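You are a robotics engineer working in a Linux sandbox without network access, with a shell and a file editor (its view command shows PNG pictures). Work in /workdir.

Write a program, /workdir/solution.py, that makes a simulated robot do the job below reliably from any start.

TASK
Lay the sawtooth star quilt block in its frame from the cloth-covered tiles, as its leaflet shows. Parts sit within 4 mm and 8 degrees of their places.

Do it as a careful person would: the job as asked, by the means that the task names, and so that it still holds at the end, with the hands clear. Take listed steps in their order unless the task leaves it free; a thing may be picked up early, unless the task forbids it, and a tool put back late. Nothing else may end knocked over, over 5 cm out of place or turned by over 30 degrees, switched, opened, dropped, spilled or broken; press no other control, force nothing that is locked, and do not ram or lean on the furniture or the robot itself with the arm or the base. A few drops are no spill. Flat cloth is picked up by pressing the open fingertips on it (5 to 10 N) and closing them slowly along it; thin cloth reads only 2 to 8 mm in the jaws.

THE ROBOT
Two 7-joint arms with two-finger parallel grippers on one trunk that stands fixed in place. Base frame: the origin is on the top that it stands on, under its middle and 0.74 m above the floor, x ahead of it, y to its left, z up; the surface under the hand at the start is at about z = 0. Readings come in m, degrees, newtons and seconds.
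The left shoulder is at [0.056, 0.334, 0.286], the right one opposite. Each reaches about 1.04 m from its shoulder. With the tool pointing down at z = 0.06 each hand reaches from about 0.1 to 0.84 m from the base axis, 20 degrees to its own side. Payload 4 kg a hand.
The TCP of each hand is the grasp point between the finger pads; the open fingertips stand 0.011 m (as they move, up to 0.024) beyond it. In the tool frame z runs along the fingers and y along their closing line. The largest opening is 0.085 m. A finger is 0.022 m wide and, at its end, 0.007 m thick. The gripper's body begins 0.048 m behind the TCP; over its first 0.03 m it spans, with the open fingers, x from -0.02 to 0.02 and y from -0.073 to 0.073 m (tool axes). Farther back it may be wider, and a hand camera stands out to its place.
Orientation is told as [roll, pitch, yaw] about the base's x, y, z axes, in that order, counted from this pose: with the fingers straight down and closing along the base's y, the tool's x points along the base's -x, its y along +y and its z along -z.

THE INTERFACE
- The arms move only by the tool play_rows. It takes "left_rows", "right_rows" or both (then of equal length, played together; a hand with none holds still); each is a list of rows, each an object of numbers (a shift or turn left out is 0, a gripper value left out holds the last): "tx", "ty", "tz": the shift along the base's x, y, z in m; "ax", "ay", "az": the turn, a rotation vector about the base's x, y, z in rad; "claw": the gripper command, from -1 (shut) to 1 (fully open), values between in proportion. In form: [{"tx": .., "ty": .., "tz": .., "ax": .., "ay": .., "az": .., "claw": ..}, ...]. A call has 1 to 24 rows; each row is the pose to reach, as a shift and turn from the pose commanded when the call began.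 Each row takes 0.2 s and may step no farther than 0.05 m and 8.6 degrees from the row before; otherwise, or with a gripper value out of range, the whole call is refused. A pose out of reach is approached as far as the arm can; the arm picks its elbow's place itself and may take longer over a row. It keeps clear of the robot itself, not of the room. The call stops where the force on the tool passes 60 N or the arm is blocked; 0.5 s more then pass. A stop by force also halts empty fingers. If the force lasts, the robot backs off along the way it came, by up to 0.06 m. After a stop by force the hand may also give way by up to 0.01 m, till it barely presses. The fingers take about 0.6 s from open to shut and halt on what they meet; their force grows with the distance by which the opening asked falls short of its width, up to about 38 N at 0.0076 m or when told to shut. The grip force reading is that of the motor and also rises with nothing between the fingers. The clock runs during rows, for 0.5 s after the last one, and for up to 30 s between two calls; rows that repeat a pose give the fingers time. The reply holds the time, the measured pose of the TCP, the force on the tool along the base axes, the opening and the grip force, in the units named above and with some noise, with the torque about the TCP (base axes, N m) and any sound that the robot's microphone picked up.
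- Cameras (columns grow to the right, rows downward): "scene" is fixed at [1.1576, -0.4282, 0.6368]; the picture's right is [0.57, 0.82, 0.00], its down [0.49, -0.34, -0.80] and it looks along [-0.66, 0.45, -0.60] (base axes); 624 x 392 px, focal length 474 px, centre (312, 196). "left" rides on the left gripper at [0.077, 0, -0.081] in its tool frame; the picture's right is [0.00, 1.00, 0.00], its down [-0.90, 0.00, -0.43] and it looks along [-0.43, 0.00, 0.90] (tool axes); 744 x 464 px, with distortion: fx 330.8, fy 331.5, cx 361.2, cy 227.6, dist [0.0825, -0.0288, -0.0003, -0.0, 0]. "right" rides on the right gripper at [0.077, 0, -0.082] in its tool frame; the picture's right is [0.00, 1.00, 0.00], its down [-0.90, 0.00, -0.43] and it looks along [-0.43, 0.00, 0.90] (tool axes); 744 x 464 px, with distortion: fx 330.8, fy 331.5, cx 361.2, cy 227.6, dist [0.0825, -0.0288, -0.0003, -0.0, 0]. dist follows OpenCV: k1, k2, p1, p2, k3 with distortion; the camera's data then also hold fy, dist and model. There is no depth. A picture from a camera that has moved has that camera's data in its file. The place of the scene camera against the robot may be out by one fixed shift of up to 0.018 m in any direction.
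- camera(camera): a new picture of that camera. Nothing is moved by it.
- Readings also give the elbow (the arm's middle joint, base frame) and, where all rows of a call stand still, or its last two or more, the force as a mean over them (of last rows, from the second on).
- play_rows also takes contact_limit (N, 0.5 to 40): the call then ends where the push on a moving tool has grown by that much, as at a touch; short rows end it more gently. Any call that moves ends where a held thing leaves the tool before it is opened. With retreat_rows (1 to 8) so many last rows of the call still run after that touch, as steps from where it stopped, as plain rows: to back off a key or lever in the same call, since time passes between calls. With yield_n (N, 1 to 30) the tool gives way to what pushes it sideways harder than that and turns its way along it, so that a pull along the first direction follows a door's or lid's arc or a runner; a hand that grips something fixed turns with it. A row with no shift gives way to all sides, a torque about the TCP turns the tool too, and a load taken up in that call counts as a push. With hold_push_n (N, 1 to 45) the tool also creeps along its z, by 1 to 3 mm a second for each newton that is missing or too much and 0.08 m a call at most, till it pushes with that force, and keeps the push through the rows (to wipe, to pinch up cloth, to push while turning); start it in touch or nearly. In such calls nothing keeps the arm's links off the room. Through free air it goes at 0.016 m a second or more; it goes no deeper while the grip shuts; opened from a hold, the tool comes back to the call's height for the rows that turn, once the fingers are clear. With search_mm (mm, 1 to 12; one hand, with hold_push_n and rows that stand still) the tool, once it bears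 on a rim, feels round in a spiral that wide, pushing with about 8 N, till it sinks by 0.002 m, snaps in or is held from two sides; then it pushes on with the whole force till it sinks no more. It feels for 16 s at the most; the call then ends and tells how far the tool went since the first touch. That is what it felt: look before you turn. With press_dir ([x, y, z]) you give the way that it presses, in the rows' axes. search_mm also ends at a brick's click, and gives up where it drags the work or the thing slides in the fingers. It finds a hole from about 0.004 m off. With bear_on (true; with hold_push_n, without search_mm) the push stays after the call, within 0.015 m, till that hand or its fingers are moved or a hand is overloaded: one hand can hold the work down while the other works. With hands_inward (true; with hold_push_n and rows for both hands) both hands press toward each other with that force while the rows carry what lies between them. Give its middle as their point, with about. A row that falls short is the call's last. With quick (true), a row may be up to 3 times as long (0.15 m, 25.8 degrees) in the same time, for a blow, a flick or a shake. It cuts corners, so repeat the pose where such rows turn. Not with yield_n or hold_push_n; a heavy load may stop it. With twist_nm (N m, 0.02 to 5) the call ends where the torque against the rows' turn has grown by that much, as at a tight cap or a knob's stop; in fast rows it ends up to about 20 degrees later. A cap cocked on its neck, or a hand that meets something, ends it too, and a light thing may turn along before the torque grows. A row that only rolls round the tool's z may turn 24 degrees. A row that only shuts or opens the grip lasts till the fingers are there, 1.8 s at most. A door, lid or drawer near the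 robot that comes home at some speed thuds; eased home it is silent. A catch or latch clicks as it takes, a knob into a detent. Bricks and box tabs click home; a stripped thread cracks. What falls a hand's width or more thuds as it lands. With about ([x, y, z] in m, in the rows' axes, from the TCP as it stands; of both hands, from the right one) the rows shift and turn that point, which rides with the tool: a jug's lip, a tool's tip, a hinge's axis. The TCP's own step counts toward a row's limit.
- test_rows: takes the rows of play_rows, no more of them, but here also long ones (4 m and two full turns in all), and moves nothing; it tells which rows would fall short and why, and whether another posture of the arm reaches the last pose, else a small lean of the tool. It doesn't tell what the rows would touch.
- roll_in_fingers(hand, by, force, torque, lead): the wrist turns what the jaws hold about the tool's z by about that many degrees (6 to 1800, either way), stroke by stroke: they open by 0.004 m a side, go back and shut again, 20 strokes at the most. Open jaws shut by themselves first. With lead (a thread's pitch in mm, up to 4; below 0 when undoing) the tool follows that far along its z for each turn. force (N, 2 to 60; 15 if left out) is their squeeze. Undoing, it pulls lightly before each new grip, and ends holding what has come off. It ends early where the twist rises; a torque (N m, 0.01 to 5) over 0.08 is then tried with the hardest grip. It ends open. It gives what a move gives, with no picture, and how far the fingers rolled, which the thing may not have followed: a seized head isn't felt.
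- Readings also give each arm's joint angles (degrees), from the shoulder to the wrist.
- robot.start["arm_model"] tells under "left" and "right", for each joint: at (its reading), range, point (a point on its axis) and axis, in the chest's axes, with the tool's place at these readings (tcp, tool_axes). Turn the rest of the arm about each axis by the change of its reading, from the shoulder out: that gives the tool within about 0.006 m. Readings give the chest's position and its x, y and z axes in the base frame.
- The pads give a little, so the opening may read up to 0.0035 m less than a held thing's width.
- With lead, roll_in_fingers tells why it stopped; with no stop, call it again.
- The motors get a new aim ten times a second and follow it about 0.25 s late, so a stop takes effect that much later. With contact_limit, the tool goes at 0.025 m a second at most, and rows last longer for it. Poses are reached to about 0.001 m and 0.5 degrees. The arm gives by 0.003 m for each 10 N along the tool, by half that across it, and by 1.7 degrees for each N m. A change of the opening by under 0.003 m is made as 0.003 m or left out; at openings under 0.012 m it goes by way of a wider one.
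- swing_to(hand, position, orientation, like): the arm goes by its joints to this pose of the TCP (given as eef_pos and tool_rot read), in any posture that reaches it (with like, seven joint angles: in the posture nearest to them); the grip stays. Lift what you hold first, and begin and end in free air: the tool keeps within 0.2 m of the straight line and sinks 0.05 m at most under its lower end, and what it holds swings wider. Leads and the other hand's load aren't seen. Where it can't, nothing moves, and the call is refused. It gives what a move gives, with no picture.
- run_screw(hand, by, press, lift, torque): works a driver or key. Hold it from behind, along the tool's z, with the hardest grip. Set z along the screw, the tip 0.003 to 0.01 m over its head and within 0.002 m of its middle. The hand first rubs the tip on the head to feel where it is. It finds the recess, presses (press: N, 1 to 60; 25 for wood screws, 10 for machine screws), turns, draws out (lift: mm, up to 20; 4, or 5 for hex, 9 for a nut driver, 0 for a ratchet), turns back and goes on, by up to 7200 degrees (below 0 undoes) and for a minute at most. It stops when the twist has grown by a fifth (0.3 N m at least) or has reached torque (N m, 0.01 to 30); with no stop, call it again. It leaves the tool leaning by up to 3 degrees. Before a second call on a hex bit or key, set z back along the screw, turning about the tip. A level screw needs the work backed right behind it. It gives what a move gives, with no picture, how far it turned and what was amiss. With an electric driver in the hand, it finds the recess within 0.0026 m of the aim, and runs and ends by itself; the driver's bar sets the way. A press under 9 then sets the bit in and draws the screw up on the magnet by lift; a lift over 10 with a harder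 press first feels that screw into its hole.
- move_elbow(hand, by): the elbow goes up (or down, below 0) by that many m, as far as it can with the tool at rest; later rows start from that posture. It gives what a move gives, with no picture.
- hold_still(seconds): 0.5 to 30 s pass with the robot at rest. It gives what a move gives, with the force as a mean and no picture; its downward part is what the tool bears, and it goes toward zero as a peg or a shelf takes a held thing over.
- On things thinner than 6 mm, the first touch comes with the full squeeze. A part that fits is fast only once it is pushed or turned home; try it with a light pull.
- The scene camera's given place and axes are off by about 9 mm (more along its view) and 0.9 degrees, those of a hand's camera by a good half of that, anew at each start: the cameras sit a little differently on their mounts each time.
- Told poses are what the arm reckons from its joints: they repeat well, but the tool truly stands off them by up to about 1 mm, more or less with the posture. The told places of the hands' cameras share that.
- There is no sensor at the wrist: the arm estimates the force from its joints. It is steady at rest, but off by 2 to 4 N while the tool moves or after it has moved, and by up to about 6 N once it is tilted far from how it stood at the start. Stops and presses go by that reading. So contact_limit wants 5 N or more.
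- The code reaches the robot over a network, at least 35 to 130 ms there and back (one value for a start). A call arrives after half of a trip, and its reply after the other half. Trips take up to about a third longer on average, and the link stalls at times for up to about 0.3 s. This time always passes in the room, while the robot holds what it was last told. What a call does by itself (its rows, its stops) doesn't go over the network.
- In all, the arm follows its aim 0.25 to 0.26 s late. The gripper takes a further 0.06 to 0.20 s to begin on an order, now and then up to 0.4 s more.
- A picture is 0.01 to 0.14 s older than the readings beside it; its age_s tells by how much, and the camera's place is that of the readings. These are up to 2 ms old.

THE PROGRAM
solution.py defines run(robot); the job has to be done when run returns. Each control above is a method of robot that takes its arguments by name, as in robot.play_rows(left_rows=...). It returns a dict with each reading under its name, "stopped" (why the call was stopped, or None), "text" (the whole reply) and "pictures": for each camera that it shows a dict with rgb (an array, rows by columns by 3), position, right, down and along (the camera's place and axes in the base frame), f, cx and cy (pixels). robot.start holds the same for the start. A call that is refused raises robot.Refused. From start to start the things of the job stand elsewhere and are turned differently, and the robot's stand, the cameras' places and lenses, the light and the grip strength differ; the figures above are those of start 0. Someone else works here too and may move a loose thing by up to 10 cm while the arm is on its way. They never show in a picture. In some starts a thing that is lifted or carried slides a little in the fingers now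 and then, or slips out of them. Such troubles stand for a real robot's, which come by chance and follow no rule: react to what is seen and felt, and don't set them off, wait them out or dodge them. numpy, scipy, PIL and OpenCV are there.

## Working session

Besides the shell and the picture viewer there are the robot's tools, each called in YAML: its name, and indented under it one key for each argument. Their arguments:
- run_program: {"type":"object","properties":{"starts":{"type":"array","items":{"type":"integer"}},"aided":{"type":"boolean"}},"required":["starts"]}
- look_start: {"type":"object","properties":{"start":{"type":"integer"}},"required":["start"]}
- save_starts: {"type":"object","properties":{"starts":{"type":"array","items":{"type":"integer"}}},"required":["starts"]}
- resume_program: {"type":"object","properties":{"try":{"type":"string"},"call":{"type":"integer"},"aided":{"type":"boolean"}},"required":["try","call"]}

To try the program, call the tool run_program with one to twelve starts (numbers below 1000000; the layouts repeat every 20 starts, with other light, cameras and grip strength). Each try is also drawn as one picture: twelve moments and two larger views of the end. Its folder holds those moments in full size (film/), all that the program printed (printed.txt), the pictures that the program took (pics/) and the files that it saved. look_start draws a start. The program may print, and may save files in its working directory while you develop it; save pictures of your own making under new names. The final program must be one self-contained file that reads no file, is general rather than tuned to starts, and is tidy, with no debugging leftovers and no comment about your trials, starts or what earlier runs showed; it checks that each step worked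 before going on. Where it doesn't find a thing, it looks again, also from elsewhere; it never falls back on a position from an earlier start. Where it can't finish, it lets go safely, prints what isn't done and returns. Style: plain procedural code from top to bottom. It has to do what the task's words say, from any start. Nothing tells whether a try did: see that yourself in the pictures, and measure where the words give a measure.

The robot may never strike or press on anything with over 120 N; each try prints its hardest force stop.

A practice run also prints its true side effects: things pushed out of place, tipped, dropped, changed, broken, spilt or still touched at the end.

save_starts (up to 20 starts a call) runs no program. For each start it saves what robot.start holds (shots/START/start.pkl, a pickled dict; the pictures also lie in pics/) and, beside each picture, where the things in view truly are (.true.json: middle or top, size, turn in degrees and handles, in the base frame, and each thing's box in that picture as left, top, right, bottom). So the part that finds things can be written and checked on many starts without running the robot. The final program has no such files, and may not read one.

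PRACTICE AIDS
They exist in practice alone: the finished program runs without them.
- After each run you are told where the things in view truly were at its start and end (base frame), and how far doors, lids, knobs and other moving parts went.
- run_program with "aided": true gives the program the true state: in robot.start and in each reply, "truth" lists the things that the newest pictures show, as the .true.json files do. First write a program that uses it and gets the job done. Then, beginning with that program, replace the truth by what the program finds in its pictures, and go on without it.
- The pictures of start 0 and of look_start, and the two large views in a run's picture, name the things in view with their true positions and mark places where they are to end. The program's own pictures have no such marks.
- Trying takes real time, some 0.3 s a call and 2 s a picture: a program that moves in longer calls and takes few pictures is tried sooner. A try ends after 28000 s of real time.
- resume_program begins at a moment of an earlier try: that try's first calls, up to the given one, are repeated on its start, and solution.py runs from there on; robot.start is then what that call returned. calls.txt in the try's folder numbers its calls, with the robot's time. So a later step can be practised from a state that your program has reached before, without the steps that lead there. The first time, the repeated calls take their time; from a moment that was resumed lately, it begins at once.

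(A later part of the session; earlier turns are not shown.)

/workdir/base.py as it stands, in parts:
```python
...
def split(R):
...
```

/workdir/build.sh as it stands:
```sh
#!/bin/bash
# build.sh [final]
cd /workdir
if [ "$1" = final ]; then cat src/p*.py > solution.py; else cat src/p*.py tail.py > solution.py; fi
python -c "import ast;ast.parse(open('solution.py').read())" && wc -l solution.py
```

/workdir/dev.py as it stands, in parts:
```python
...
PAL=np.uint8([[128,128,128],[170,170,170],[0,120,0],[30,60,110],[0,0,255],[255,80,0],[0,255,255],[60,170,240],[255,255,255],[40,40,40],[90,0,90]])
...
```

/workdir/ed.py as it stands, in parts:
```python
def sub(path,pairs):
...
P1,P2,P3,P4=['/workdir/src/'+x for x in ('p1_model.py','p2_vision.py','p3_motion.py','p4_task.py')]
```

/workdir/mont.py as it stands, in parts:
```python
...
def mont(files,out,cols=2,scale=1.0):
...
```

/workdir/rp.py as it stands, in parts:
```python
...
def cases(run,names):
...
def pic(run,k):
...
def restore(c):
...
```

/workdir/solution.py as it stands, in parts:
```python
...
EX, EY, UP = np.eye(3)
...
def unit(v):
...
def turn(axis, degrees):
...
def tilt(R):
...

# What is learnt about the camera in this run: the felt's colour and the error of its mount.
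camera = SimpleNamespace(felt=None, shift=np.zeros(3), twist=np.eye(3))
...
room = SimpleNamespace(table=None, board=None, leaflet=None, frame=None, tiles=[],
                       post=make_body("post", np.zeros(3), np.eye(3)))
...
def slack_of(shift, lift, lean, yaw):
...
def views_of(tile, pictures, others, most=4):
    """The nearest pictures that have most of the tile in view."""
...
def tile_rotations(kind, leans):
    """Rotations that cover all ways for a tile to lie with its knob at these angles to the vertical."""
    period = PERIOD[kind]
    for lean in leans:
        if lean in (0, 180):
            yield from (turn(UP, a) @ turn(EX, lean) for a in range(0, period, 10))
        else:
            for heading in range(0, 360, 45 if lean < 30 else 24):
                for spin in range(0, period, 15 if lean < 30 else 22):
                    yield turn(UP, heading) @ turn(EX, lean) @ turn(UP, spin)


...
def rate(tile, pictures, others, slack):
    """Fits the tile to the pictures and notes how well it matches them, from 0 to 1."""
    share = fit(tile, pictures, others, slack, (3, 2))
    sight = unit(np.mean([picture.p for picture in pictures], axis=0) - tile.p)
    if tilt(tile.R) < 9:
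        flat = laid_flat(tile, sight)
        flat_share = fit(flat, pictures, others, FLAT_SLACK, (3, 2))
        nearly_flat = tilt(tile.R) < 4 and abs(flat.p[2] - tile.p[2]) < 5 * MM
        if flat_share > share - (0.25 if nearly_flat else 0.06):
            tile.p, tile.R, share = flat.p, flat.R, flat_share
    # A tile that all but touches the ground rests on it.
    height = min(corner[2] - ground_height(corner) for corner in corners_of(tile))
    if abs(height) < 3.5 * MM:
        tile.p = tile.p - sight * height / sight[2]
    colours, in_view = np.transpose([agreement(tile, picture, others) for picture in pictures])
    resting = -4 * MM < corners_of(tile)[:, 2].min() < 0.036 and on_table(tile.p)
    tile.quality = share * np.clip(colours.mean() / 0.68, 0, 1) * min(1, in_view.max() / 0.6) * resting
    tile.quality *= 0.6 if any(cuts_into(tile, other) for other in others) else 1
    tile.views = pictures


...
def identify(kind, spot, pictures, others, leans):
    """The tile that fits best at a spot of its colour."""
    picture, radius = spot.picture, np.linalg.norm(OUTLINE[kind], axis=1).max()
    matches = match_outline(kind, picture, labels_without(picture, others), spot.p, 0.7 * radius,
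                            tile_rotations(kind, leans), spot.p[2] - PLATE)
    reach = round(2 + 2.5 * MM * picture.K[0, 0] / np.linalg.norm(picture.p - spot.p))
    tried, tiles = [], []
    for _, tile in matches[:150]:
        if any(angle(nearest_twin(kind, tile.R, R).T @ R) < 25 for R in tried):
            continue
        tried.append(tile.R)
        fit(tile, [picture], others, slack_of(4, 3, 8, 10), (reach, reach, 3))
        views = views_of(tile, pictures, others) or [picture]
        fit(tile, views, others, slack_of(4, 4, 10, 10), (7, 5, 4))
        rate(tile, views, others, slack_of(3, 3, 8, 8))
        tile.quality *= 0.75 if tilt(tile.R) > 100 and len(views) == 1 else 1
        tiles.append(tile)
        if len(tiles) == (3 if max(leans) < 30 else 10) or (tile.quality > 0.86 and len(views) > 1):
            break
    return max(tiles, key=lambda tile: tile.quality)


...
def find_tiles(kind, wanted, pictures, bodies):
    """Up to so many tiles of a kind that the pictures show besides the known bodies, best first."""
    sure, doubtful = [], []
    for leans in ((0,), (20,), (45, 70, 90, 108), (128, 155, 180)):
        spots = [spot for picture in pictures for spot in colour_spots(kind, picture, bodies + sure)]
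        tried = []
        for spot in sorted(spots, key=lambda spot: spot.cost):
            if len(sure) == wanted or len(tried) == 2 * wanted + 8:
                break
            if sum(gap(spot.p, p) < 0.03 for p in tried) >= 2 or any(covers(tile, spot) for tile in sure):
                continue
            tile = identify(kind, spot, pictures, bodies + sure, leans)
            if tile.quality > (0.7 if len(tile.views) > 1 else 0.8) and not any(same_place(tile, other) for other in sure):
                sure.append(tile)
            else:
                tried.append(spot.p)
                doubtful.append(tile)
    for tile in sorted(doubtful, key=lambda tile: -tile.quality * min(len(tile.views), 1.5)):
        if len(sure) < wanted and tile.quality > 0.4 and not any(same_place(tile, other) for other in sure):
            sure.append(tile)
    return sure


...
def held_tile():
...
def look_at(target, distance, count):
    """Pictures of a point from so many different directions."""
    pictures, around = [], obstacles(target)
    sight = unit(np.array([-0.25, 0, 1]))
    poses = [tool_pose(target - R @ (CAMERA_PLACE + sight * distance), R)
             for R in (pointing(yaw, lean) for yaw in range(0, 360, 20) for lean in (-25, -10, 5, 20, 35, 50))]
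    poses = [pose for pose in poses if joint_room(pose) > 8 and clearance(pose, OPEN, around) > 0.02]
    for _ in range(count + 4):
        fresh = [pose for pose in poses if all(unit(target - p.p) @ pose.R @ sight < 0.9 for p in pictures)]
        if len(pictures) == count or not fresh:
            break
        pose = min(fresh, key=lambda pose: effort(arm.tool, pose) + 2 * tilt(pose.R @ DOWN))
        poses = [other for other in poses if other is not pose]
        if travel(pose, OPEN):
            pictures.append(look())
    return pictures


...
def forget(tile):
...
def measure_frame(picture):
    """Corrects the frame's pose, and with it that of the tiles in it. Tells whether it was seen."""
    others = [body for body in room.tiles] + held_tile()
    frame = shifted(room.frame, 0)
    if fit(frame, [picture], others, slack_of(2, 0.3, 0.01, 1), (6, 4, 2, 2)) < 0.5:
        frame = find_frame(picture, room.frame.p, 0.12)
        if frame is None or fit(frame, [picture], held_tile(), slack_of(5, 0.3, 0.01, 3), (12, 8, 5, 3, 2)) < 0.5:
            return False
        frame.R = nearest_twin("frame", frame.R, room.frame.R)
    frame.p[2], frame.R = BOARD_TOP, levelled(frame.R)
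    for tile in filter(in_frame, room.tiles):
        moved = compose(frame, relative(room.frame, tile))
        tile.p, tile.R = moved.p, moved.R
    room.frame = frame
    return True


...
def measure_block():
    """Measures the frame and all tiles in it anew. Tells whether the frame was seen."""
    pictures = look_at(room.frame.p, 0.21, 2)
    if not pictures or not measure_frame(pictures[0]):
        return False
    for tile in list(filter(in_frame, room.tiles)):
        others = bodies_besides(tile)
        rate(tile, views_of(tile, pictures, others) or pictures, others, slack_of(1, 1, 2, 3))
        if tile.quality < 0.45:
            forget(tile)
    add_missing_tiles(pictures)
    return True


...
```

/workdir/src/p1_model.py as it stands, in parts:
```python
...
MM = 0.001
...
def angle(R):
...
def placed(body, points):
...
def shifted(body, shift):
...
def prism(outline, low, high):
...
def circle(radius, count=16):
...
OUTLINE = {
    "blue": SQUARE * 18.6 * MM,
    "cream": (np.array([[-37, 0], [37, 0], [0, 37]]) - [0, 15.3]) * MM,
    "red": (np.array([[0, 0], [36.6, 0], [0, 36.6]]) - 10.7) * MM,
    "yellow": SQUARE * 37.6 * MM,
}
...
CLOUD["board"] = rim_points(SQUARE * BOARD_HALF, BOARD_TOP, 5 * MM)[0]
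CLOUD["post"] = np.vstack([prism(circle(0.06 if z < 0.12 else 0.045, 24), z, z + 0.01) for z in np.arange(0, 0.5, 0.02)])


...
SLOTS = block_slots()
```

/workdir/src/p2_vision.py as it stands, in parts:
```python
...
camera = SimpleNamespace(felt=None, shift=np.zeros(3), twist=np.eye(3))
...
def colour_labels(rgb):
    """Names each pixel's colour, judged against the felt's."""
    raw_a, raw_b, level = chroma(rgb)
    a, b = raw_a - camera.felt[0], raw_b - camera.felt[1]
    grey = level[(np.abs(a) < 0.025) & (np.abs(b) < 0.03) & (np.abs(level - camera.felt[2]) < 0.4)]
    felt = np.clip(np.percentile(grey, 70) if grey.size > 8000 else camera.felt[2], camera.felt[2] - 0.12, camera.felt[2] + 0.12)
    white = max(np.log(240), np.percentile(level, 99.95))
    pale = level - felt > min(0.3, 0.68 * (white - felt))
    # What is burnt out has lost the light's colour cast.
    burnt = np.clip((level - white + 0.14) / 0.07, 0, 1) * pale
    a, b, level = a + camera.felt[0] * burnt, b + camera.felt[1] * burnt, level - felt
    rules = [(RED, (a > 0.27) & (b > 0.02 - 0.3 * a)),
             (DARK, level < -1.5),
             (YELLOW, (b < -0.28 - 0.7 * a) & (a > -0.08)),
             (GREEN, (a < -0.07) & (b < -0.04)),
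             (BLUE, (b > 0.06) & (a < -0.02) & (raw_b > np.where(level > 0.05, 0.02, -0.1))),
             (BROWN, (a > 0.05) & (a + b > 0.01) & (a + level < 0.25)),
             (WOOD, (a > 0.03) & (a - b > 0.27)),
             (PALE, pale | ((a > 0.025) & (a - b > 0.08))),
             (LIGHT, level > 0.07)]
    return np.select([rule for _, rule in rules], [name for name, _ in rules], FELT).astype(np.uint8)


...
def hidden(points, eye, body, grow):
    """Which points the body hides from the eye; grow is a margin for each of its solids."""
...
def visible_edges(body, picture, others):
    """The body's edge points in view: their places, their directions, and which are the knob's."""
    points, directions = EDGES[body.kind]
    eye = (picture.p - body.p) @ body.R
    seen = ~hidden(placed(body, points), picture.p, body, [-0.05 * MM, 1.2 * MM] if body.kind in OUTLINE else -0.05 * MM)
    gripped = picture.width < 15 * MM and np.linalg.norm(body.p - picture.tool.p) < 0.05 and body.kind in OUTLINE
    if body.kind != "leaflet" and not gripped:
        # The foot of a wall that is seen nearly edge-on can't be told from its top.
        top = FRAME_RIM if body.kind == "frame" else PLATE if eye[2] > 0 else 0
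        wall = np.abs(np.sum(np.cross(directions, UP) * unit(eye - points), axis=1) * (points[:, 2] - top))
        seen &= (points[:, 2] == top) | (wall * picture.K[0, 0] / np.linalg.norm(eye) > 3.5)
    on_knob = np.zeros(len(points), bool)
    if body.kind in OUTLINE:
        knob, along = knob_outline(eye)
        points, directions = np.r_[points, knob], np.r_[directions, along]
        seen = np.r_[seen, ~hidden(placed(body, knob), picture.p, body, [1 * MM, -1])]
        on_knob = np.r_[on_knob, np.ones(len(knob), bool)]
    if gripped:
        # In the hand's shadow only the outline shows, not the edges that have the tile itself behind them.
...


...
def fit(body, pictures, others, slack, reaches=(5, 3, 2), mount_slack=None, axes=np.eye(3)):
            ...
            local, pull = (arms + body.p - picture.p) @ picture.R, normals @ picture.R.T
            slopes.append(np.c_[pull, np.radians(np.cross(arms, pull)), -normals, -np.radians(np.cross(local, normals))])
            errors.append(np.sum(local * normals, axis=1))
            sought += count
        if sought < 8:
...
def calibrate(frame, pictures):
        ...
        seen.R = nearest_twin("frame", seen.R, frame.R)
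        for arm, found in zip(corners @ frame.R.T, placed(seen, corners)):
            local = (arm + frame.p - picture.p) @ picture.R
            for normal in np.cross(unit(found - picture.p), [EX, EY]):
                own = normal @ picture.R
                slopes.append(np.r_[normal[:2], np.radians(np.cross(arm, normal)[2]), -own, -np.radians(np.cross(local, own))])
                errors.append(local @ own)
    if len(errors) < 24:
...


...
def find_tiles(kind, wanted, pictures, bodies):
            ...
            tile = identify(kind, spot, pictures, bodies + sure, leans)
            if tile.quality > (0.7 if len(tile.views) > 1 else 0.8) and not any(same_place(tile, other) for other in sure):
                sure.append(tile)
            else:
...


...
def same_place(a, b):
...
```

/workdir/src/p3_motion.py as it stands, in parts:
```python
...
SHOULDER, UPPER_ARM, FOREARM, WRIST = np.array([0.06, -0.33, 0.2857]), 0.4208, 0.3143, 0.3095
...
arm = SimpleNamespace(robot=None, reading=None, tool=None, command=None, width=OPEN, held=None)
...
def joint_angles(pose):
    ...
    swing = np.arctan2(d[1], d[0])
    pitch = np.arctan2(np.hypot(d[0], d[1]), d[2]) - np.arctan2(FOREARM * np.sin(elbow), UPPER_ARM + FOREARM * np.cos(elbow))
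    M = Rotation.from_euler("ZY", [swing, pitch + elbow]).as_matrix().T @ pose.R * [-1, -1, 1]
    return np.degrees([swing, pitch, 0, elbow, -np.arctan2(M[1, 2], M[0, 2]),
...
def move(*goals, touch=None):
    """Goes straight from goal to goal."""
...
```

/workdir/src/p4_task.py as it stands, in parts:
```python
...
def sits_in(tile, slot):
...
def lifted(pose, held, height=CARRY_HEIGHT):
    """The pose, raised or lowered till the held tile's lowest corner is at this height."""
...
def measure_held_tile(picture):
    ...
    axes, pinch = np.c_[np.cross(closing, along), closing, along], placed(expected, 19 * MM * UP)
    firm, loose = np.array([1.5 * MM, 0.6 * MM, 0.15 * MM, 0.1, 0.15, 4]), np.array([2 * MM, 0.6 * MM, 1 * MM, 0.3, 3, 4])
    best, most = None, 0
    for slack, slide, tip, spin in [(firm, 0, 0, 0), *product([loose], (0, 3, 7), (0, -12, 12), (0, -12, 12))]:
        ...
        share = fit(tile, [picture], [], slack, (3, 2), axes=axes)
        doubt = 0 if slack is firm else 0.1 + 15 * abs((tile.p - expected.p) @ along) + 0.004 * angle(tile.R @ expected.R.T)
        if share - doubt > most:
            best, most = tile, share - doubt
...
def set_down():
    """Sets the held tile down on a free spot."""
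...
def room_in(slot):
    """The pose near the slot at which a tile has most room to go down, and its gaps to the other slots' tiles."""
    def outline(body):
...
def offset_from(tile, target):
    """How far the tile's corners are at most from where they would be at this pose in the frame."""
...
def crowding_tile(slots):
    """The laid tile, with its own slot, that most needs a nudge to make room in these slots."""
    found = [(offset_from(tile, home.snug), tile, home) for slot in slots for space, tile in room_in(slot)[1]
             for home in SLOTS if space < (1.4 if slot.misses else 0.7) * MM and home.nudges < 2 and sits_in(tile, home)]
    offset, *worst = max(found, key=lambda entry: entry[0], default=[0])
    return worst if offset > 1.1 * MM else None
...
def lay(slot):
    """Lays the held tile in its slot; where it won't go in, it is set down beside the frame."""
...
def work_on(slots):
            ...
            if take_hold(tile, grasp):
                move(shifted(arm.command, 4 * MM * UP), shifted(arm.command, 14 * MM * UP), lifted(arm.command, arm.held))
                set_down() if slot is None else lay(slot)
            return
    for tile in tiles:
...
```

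```bash
cd /workdir && cat dev.py; cat t35.py; ./lg.sh 010_start116 130 260 230
```

```text
import pickle,glob,time,re
from mont import mont
for f in sorted(glob.glob('/workdir/src/p*.py')): exec(compile(open(f).read(),f,'exec'))
np.set_printoptions(precision=4,suppress=True,linewidth=170)
PAL=np.uint8([[128,128,128],[170,170,170],[0,120,0],[30,60,110],[0,0,255],[255,80,0],[0,255,255],[60,170,240],[255,255,255],[40,40,40],[90,0,90]])
def load(st,run='005'):
    s=pickle.load(open(f'/workdir/runs/{run}_start{st}/x_shots.pkl','rb'))
    camera.felt=None; camera.shift=np.zeros(3); camera.twist=np.eye(3)
    k=3 if run=='005' else 0
    P=[develop(x,*x['tool'],x['width']) for x in s[k:]]
    return s,P
def draw(pic,bodies,k=1,col=(0,255,0),box=None):
    im=cv2.resize(pic.rgb[...,::-1],None,fx=k,fy=k,interpolation=cv2.INTER_CUBIC)
    for b in bodies:
        if b.kind=='leaflet':
            cv2.polylines(im,[cv2.convexHull(np.int32(np.clip(project(pic,placed(b,CORNERS['leaflet'])),-1e4,1e4)*k))],True,col); continue
        X=visible_edges(b,pic,[o for o in bodies if o is not b])[0]
        for q in (project(pic,placed(b,X))+.5)*k: cv2.circle(im,(int(q[0]),int(q[1])),1 if k>1.9 else 0,col,-1)
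    if box is not None:
        c,w=box; u=project(pic,c)*k; im=cv2.getRectSubPix(im,(w,w),(float(u[0]),float(u[1])))
    return im
def yaw_of(R): R=levelled(R); return np.degrees(np.arctan2(R[1,0],R[0,0]))
import sys
exec(open('rp.py').read())
run=sys.argv[1]; restore(cases(run,['work_on'])[0]); ims=[]
for k in map(int,sys.argv[2].split(',')):
    p=pic(run,k); im=p.rgb[...,::-1].copy()
    T=[t for t in p.truth or [] if t['name']=='small triangle tile' and gap(t['centre'],p.tool.p)<0.12]
    print(k,[(t['centre'],t['tilt'],t['yaw']) for t in T])
    im=cv2.resize(im[100:420,200:520],None,fx=1.4,fy=1.4); cv2.putText(im,str(k),(5,20),0,0.7,(255,255,0),2); ims.append(im)
mont(ims,'v/a.png',4)
[ 131.5 n 95 pic 25] > lay blue(57.0,57.0,7.0 yaw180.0 tilt0.0)
[ 135.3 n 98 pic 26] < measure_held_tile True held p[-4.0, 0.2, 37.8] r[29.8, 167.4, 2.9] world blue(597.9,138.7,55.8 yaw-90.3 tilt0.1) w12.9
[ 142.6 n 102 pic 26] < let_go blue(598.4,139.2,15.0 yaw-90.7 tilt0.1) 
[ 142.6 n 103 pic 27] < confirm None blue(598.4,139.2,15.0 yaw-90.7 tilt0.1) inframe blue(58.2,57.5,7.0 yaw-90.1 tilt0.1)
[ 142.6 n 103 pic 27] < plan_laying [tool(-1.0,2.7,37.6 yaw-70 lean10),cream(60.3,-0.0,7.0 yaw90.0 tilt0.0)] 
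[ 142.6 n 103 pic 27] > take_hold cream(746.7,-19.4,8.0 yaw99.1 tilt0.0 q0.85) tool(-1.0,2.7,37.6 yaw-70 lean10)
[ 150.6 n 108 pic 28] < take_hold True cream(746.5,-19.3,8.0 yaw99.1 tilt0.0 q0.99) held p[-3.7, 0.4, 38.1] r[-142.4, 99.8, -12.3] world cream(746.5,-19.3,8.0 yaw99.1 tilt0.0) w12.9
[ 152.2 n 109 pic 28] > lay cream(60.3,-0.0,7.0 yaw90.0 tilt0.0)
[ 154.2 n 112 pic 29] < measure_held_tile True held p[-3.4, -0.1, 38.1] r[-142.5, 99.7, -12.3] world cream(599.3,82.6,56.4 yaw89.4 tilt0.2) w12.9
[ 161.5 n 116 pic 29] < let_go cream(600.5,82.0,15.1 yaw89.4 tilt0.2) 
[ 161.5 n 117 pic 30] < confirm None cream(600.5,82.0,15.1 yaw89.4 tilt0.2) inframe cream(61.3,-0.2,7.1 yaw89.9 tilt0.2)
[ 161.5 n 117 pic 30] < plan_laying [tool(-6.5,7.7,37.4 yaw-50 lean40),cream(0.0,-60.3,7.0 yaw0.0 tilt0.0)] 
[ 161.5 n 117 pic 30] > take_hold cream(832.8,157.2,8.0 yaw76.9 tilt0.0 q0.73) tool(-6.5,7.7,37.4 yaw-50 lean40)
[ 169.2 n 122 pic 31] < take_hold True cream(832.3,156.8,8.0 yaw76.8 tilt0.0 q0.96) held p[-16.5, 0.0, 35.1] r[-140.7, 65.8, -51.2] world cream(832.3,156.8,8.0 yaw76.8 tilt0.0) w12.9
[ 170.8 n 123 pic 31] > lay cream(0.0,-60.3,7.0 yaw0.0 tilt0.0)
[ 175.6 n 126 pic 32] < measure_held_tile True held p[-16.1, -0.3, 35.4] r[-141.0, 65.3, -51.3] world cream(539.1,22.2,55.8 yaw-0.8 tilt0.1) w12.9
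[ 182.7 n 130 pic 32] < let_go cream(539.5,22.2,15.0 yaw-0.3 tilt0.1) 
[ 182.7 n 131 pic 33] < confirm None cream(539.5,22.2,15.0 yaw-0.3 tilt0.1) inframe cream(0.5,-61.0,7.0 yaw0.4 tilt0.1)
[ 182.7 n 131 pic 33] < plan_laying [tool(-2.7,-7.5,38.3 yaw70 lean30),cream(-60.3,0.0,7.0 yaw-90.0 tilt0.0)] 
[ 182.7 n 131 pic 33] > take_hold cream(894.0,-109.8,6.8 yaw-53.8 tilt10.1 q0.82) tool(-2.7,-7.5,38.3 yaw70 lean30)
[ 192.1 n 136 pic 34] < take_hold True cream(893.7,-109.7,7.0 yaw-53.9 tilt10.3 q0.97) held p[-12.2, -0.1, 36.9] r[130.3, 91.6, 35.0] world cream(893.7,-109.7,7.0 yaw-53.9 tilt10.3) w12.9
[ 193.8 n 137 pic 34] > lay cream(-60.3,0.0,7.0 yaw-90.0 tilt0.0)
[ 197.4 n 140 pic 35] < measure_held_tile True held p[-12.4, -0.2, 36.7] r[130.0, 91.9, 35.0] world cream(478.9,83.6,56.2 yaw-90.7 tilt0.2) w12.9
[ 204.7 n 144 pic 35] < let_go cream(478.7,83.4,15.2 yaw-90.7 tilt0.2) 
[ 204.7 n 145 pic 36] < confirm None cream(478.7,83.4,15.2 yaw-90.7 tilt0.2) inframe cream(-61.5,0.2,7.2 yaw-90.2 tilt0.2)
[ 204.7 n 145 pic 36] < plan_laying None 
[ 204.7 n 145 pic 36] < plan_restaging tool(-0.0,-14.1,34.6 yaw90 lean55) 
[ 204.7 n 145 pic 36] > take_hold cream(938.9,65.0,8.0 yaw-49.7 tilt0.0 q0.95) tool(-0.0,-14.1,34.6 yaw90 lean55)
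[ 210.1 n 148 pic 37] > look_again [0.9389, 0.065, 0.008]
[ 211.7 n 151 pic 38] < add_missing_tiles None 17 tiles: yellow(702.2,103.7,8.0 yaw59.4 tilt0.0 q0.84) red(391.7,33.5,8.0 yaw21.0 tilt0.0 q0.82) red(250.6,-140.8,0.0 yaw-72.9 tilt0.0 q0.84) red(442.5,-42.7,8.0 yaw-129.3 tilt0.0 q0
[ 211.7 n 151 pic 38] < take_hold False cream(938.9,65.0,8.0 yaw-49.7 tilt0.0 q0.00) 
[ 211.7 n 151 pic 38] < plan_laying None 
[ 211.7 n 151 pic 38] < plan_restaging tool(3.9,-10.7,36.7 yaw-70 lean45) 
[ 211.7 n 151 pic 38] > take_hold cream(845.8,90.5,8.0 yaw-49.9 tilt0.0 q0.92) tool(3.9,-10.7,36.7 yaw-70 lean45)
[ 224.1 n 157 pic 39] < take_hold True cream(847.0,90.9,8.0 yaw-49.6 tilt0.0 q0.62) held p[18.0, 0.0, 33.4] r[119.8, -84.1, -49.8] world cream(847.0,90.9,8.0 yaw-49.6 tilt0.0) w12.9
[ 225.7 n 158 pic 39] > set_down
[ 229.5 n 161 pic 40] < measure_held_tile True held p[18.5, -1.9, 32.6] r[120.2, -83.7, -49.9] world cream(491.7,-180.2,55.9 yaw-10.2 tilt0.1) w12.9
[ 236.2 n 164 pic 40] < let_go cream(492.3,-180.1,0.2 yaw-10.1 tilt0.2) 
[ 236.2 n 165 pic 41] > look_again [0.4907, -0.1791, 0.0]
[ 243.6 n 171 pic 43] < add_missing_tiles None 17 tiles: yellow(702.2,103.7,8.0 yaw59.4 tilt0.0 q0.84) red(391.7,33.5,8.0 yaw21.0 tilt0.0 q0.82) red(250.6,-140.8,0.0 yaw-72.9 tilt0.0 q0.84) red(442.5,-42.7,8.0 yaw-129.3 tilt0.0 q0
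[ 243.6 n 171 pic 43] < confirm None cream(492.3,-180.1,0.2 yaw-10.1 tilt0.2)
[ 243.6 n 171 pic 43] < plan_laying [tool(0.0,0.0,36.1 yaw90 lean0),cream(0.0,60.3,7.0 yaw180.0 tilt0.0)] 
[ 243.6 n 171 pic 43] > take_hold cream(490.1,-181.0,0.0 yaw-10.3 tilt0.0 q0.96) tool(0.0,0.0,36.1 yaw90 lean0)
[ 251.2 n 176 pic 44] < take_hold True cream(490.2,-181.3,0.0 yaw-10.1 tilt0.0 q0.97) held p[0.1, -0.4, 35.9] r[127.5, 127.0, -0.3] world cream(490.2,-181.3,0.0 yaw-10.1 tilt0.0) w12.9
[ 252.9 n 177 pic 44] > lay cream(0.0,60.3,7.0 yaw180.0 tilt0.0)
[ 258.9 n 181 pic 45] < measure_held_tile True held p[-0.8, -0.1, 35.9] r[127.4, 127.0, -0.3] world cream(540.5,144.4,56.1 yaw179.4 tilt0.2) w12.9
```

```bash
cd /workdir && cat > t41.py <<'EOF'
# pictures with labels: t41.py run:k ...
import sys
exec(open('rp.py').read())
ims=[]
for a in sys.argv[1:]:
    run,k=a.split(':'); restore(cases(run,['work_on'])[0]); p=pic(run,int(k))
    for im in (p.rgb[...,::-1].copy(),PAL[p.labels]):
        im=cv2.resize(im[60:420,150:590],None,fx=0.95,fy=0.95); cv2.putText(im,a,(5,20),0,0.6,(255,255,0),2); ims.append(im)
mont(ims,'v/a.png',4)
EOF
timeout 300 python t41.py 010_start116:39 010_start116:41 010_start117:21 010_start113:18 009_start18:54 010_start116:76
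```

```text
(no output)
```

View /workdir/v/a.png

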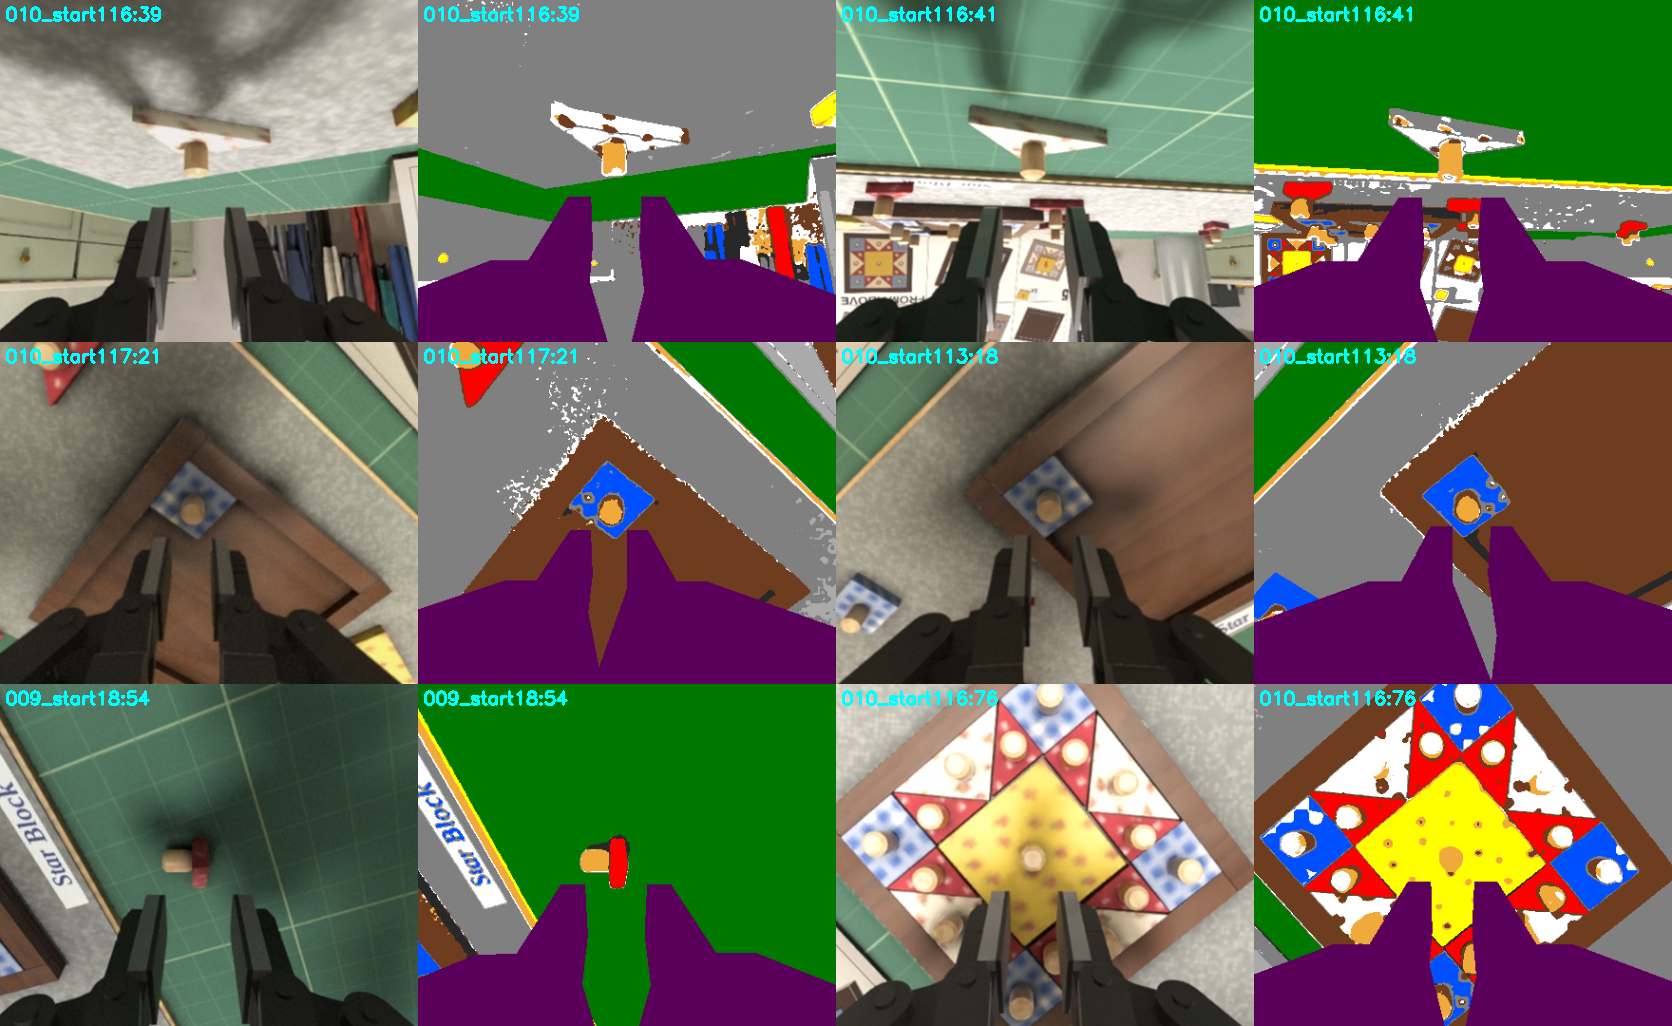

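```bash
cd /workdir && cp -r src src_010 && cat > e1.py <<'EOF'
exec(open('ed.py').read())
sub(P2,[
("""    tile.quality = share * np.clip(colours.mean() / 0.68, 0, 1) * min(1, in_view.max() / 0.6) * resting
""","""    resting &= tilt(tile.R) < 165
    colours = np.clip(colours.mean() / GOOD_AGREEMENT[tile.kind], 0, 1)
    tile.quality = share * colours * min(1, in_view.max() / 0.6) * resting
"""),
("""(128, 155, 180)):""","""(128, 152)):"""),
("""        if lean in (0, 180):
            yield from (turn(UP, a) @ turn(EX, lean) for a in range(0, period, 10))""","""        if lean == 0:
            yield from (turn(UP, a) for a in range(0, period, 10))"""),
("""# What is learnt about the camera""","""GOOD_AGREEMENT = {"blue": 0.6, "cream": 0.66, "red": 0.68, "yellow": 0.68}

# What is learnt about the camera"""),
("""}

GOOD_AGREEMENT""","""}
# The mean likeness of a tile that is seen well.
GOOD_AGREEMENT"""),
])
sub(P4,[
("sight = unit(np.array([-0.25, 0, 1]))","sight = unit(np.array([-0.33, 0, 1]))"),
("pictures = look_at(room.frame.p, 0.21, 2)","pictures = look_at(room.frame.p, 0.235, 2)"),
("""        rate(tile, views_of(tile, pictures, others) or pictures, others, slack_of(1, 1, 2, 3))
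        if tile.quality < 0.45:
            forget(tile)
""","""        views = views_of(tile, pictures, others)
        if views:
            rate(tile, views, others, slack_of(1, 1, 2, 3))
            if tile.quality < 0.45:
                forget(tile)
"""),
("others = [body for body in room.tiles] + held_tile()","others = room.tiles + held_tile()"),
])
EOF
python e1.py && ./build.sh final && awk 'length>120{print FILENAME":"FNR": "length}' src/p*.py; python -m pyflakes solution.py; python - <<'EOF'
import ast,re
s=open('/workdir/solution.py').read(); t=ast.parse(s)
names=[]
for n in t.body:
    if isinstance(n,(ast.FunctionDef,ast.ClassDef)): names.append(n.name)
    elif isinstance(n,ast.Assign):
        for x in ast.walk(n.targets[0]):
            if isinstance(x,ast.Name): names.append(x.id)
    elif isinstance(n,(ast.Import,ast.ImportFrom)): names+= [a.asname or a.name for a in n.names]
print([n for n in set(names) if len(re.findall(r'\b'+n+r'\b',s))<2])
EOF
```

```text
1657 solution.py
src/p1_model.py:152: 121
src/p2_vision.py:54: 129
src/p2_vision.py:181: 121
src/p2_vision.py:264: 121
src/p2_vision.py:350: 127
src/p2_vision.py:586: 123
src/p3_motion.py:39: 125
src/p4_task.py:376: 122
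src/p4_task.py:383: 124
src/p4_task.py:469: 121
src/p4_task.py:551: 122
[]
python3.13: No module named pyflakes
```

```bash
cd /workdir && cat > e2.py <<'EOF'
exec(open('ed.py').read())
sub(P1,[
("""CLOUD["post"] = np.vstack([prism(circle(0.06 if z < 0.12 else 0.045, 24), z, z + 0.01) for z in np.arange(0, 0.5, 0.02)])""",
"""CLOUD["post"] = np.vstack([prism(circle(0.06 if z < 0.12 else 0.045, 24), z, z + 0.01)
                           for z in np.arange(0, 0.5, 0.02)])"""),
])
sub(P2,[
("""    felt = np.clip(np.percentile(grey, 70) if grey.size > 8000 else camera.felt[2], camera.felt[2] - 0.12, camera.felt[2] + 0.12)
""","""    felt = camera.felt[2]
    if grey.size > 8000:
        felt = np.clip(np.percentile(grey, 70), felt - 0.12, felt + 0.12)
"""),
("""    seen = ~hidden(placed(body, points), picture.p, body, [-0.05 * MM, 1.2 * MM] if body.kind in OUTLINE else -0.05 * MM)
""","""    margins = [-0.05 * MM, 1.2 * MM] if body.kind in OUTLINE else -0.05 * MM
    seen = ~hidden(placed(body, points), picture.p, body, margins)
"""),
("""            slopes.append(np.c_[pull, np.radians(np.cross(arms, pull)), -normals, -np.radians(np.cross(local, normals))])
""","""            slopes.append(np.c_[pull, np.radians(np.cross(arms, pull)),
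                                -normals, -np.radians(np.cross(local, normals))])
"""),
("""                slopes.append(np.r_[normal[:2], np.radians(np.cross(arm, normal)[2]), -own, -np.radians(np.cross(local, own))])
""","""                slopes.append(np.r_[normal[:2], np.radians(np.cross(lever, normal)[2]),
                                    -own, -np.radians(np.cross(local, own))])
"""),
("""        for arm, found in zip(corners @ frame.R.T, placed(seen, corners)):
            local = (arm + frame.p - picture.p) @ picture.R""","""        for lever, found in zip(corners @ frame.R.T, placed(seen, corners)):
            local = (lever + frame.p - picture.p) @ picture.R"""),
("""            if tile.quality > (0.7 if len(tile.views) > 1 else 0.8) and not any(same_place(tile, other) for other in sure):
""","""            convincing = tile.quality > (0.7 if len(tile.views) > 1 else 0.8)
            if convincing and not any(same_place(tile, other) for other in sure):
"""),
])
sub(P3,[
("""    pitch = np.arctan2(np.hypot(d[0], d[1]), d[2]) - np.arctan2(FOREARM * np.sin(elbow), UPPER_ARM + FOREARM * np.cos(elbow))
""","""    bend = np.arctan2(FOREARM * np.sin(elbow), UPPER_ARM + FOREARM * np.cos(elbow))
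    pitch = np.arctan2(np.hypot(d[0], d[1]), d[2]) - bend
"""),
])
sub(P4,[
("""    firm, loose = np.array([1.5 * MM, 0.6 * MM, 0.15 * MM, 0.1, 0.15, 4]), np.array([2 * MM, 0.6 * MM, 1 * MM, 0.3, 3, 4])
""","""    firm = np.array([1.5 * MM, 0.6 * MM, 0.15 * MM, 0.1, 0.15, 4])
    loose = np.array([2 * MM, 0.6 * MM, 1 * MM, 0.3, 3, 4])
"""),
("""        doubt = 0 if slack is firm else 0.1 + 15 * abs((tile.p - expected.p) @ along) + 0.004 * angle(tile.R @ expected.R.T)
""","""        slid, turned = abs((tile.p - expected.p) @ along), angle(tile.R @ expected.R.T)
        doubt = 0 if slack is firm else 0.1 + 15 * slid + 0.004 * turned
"""),
("""    found = [(offset_from(tile, home.snug), tile, home) for slot in slots for space, tile in room_in(slot)[1]
             for home in SLOTS if space < (1.4 if slot.misses else 0.7) * MM and home.nudges < 2 and sits_in(tile, home)]
""","""    close = [tile for slot in slots for space, tile in room_in(slot)[1] if space < (1.4 if slot.misses else 0.7) * MM]
    found = [(offset_from(tile, home.snug), tile, home)
             for tile in close for home in SLOTS if home.nudges < 2 and sits_in(tile, home)]
"""),
("""                move(shifted(arm.command, 4 * MM * UP), shifted(arm.command, 14 * MM * UP), lifted(arm.command, arm.held))
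                set_down() if slot is None else lay(slot)
""","""                move(*(shifted(arm.command, rise * MM * UP) for rise in (4, 14)), lifted(arm.command, arm.held))
                if slot is None:
                    set_down()
                else:
                    lay(slot)
"""),
('''"""The pose near the slot at which a tile has most room to go down, and its gaps to the other slots' tiles."""''',
 '''"""The pose near the slot at which a tile has most room to go down, and its gaps to the tiles in the frame."""'''),
])
EOF
python e2.py && ./build.sh && awk 'length>120{print FILENAME":"FNR": "length}' src/p*.py; timeout 500 python t9.py 0,2,4
```

```text
1831 solution.py
0 10.6 15 [0.941  0.0582 0.9081] [1.5928 0.6198 0.9681]
2 8.5 15 [0.7245 0.1204 0.8975] [1.3955 1.2789 0.9871]
   red [0.5516 0.1834 0.005 ] q 0.91 tilt 20 23 e [-0.3  1.1 -0.3] 2.7 4
4 4.3 14 [0.8416 0.0312 0.9126] [1.2886 0.42   0.9725]
```

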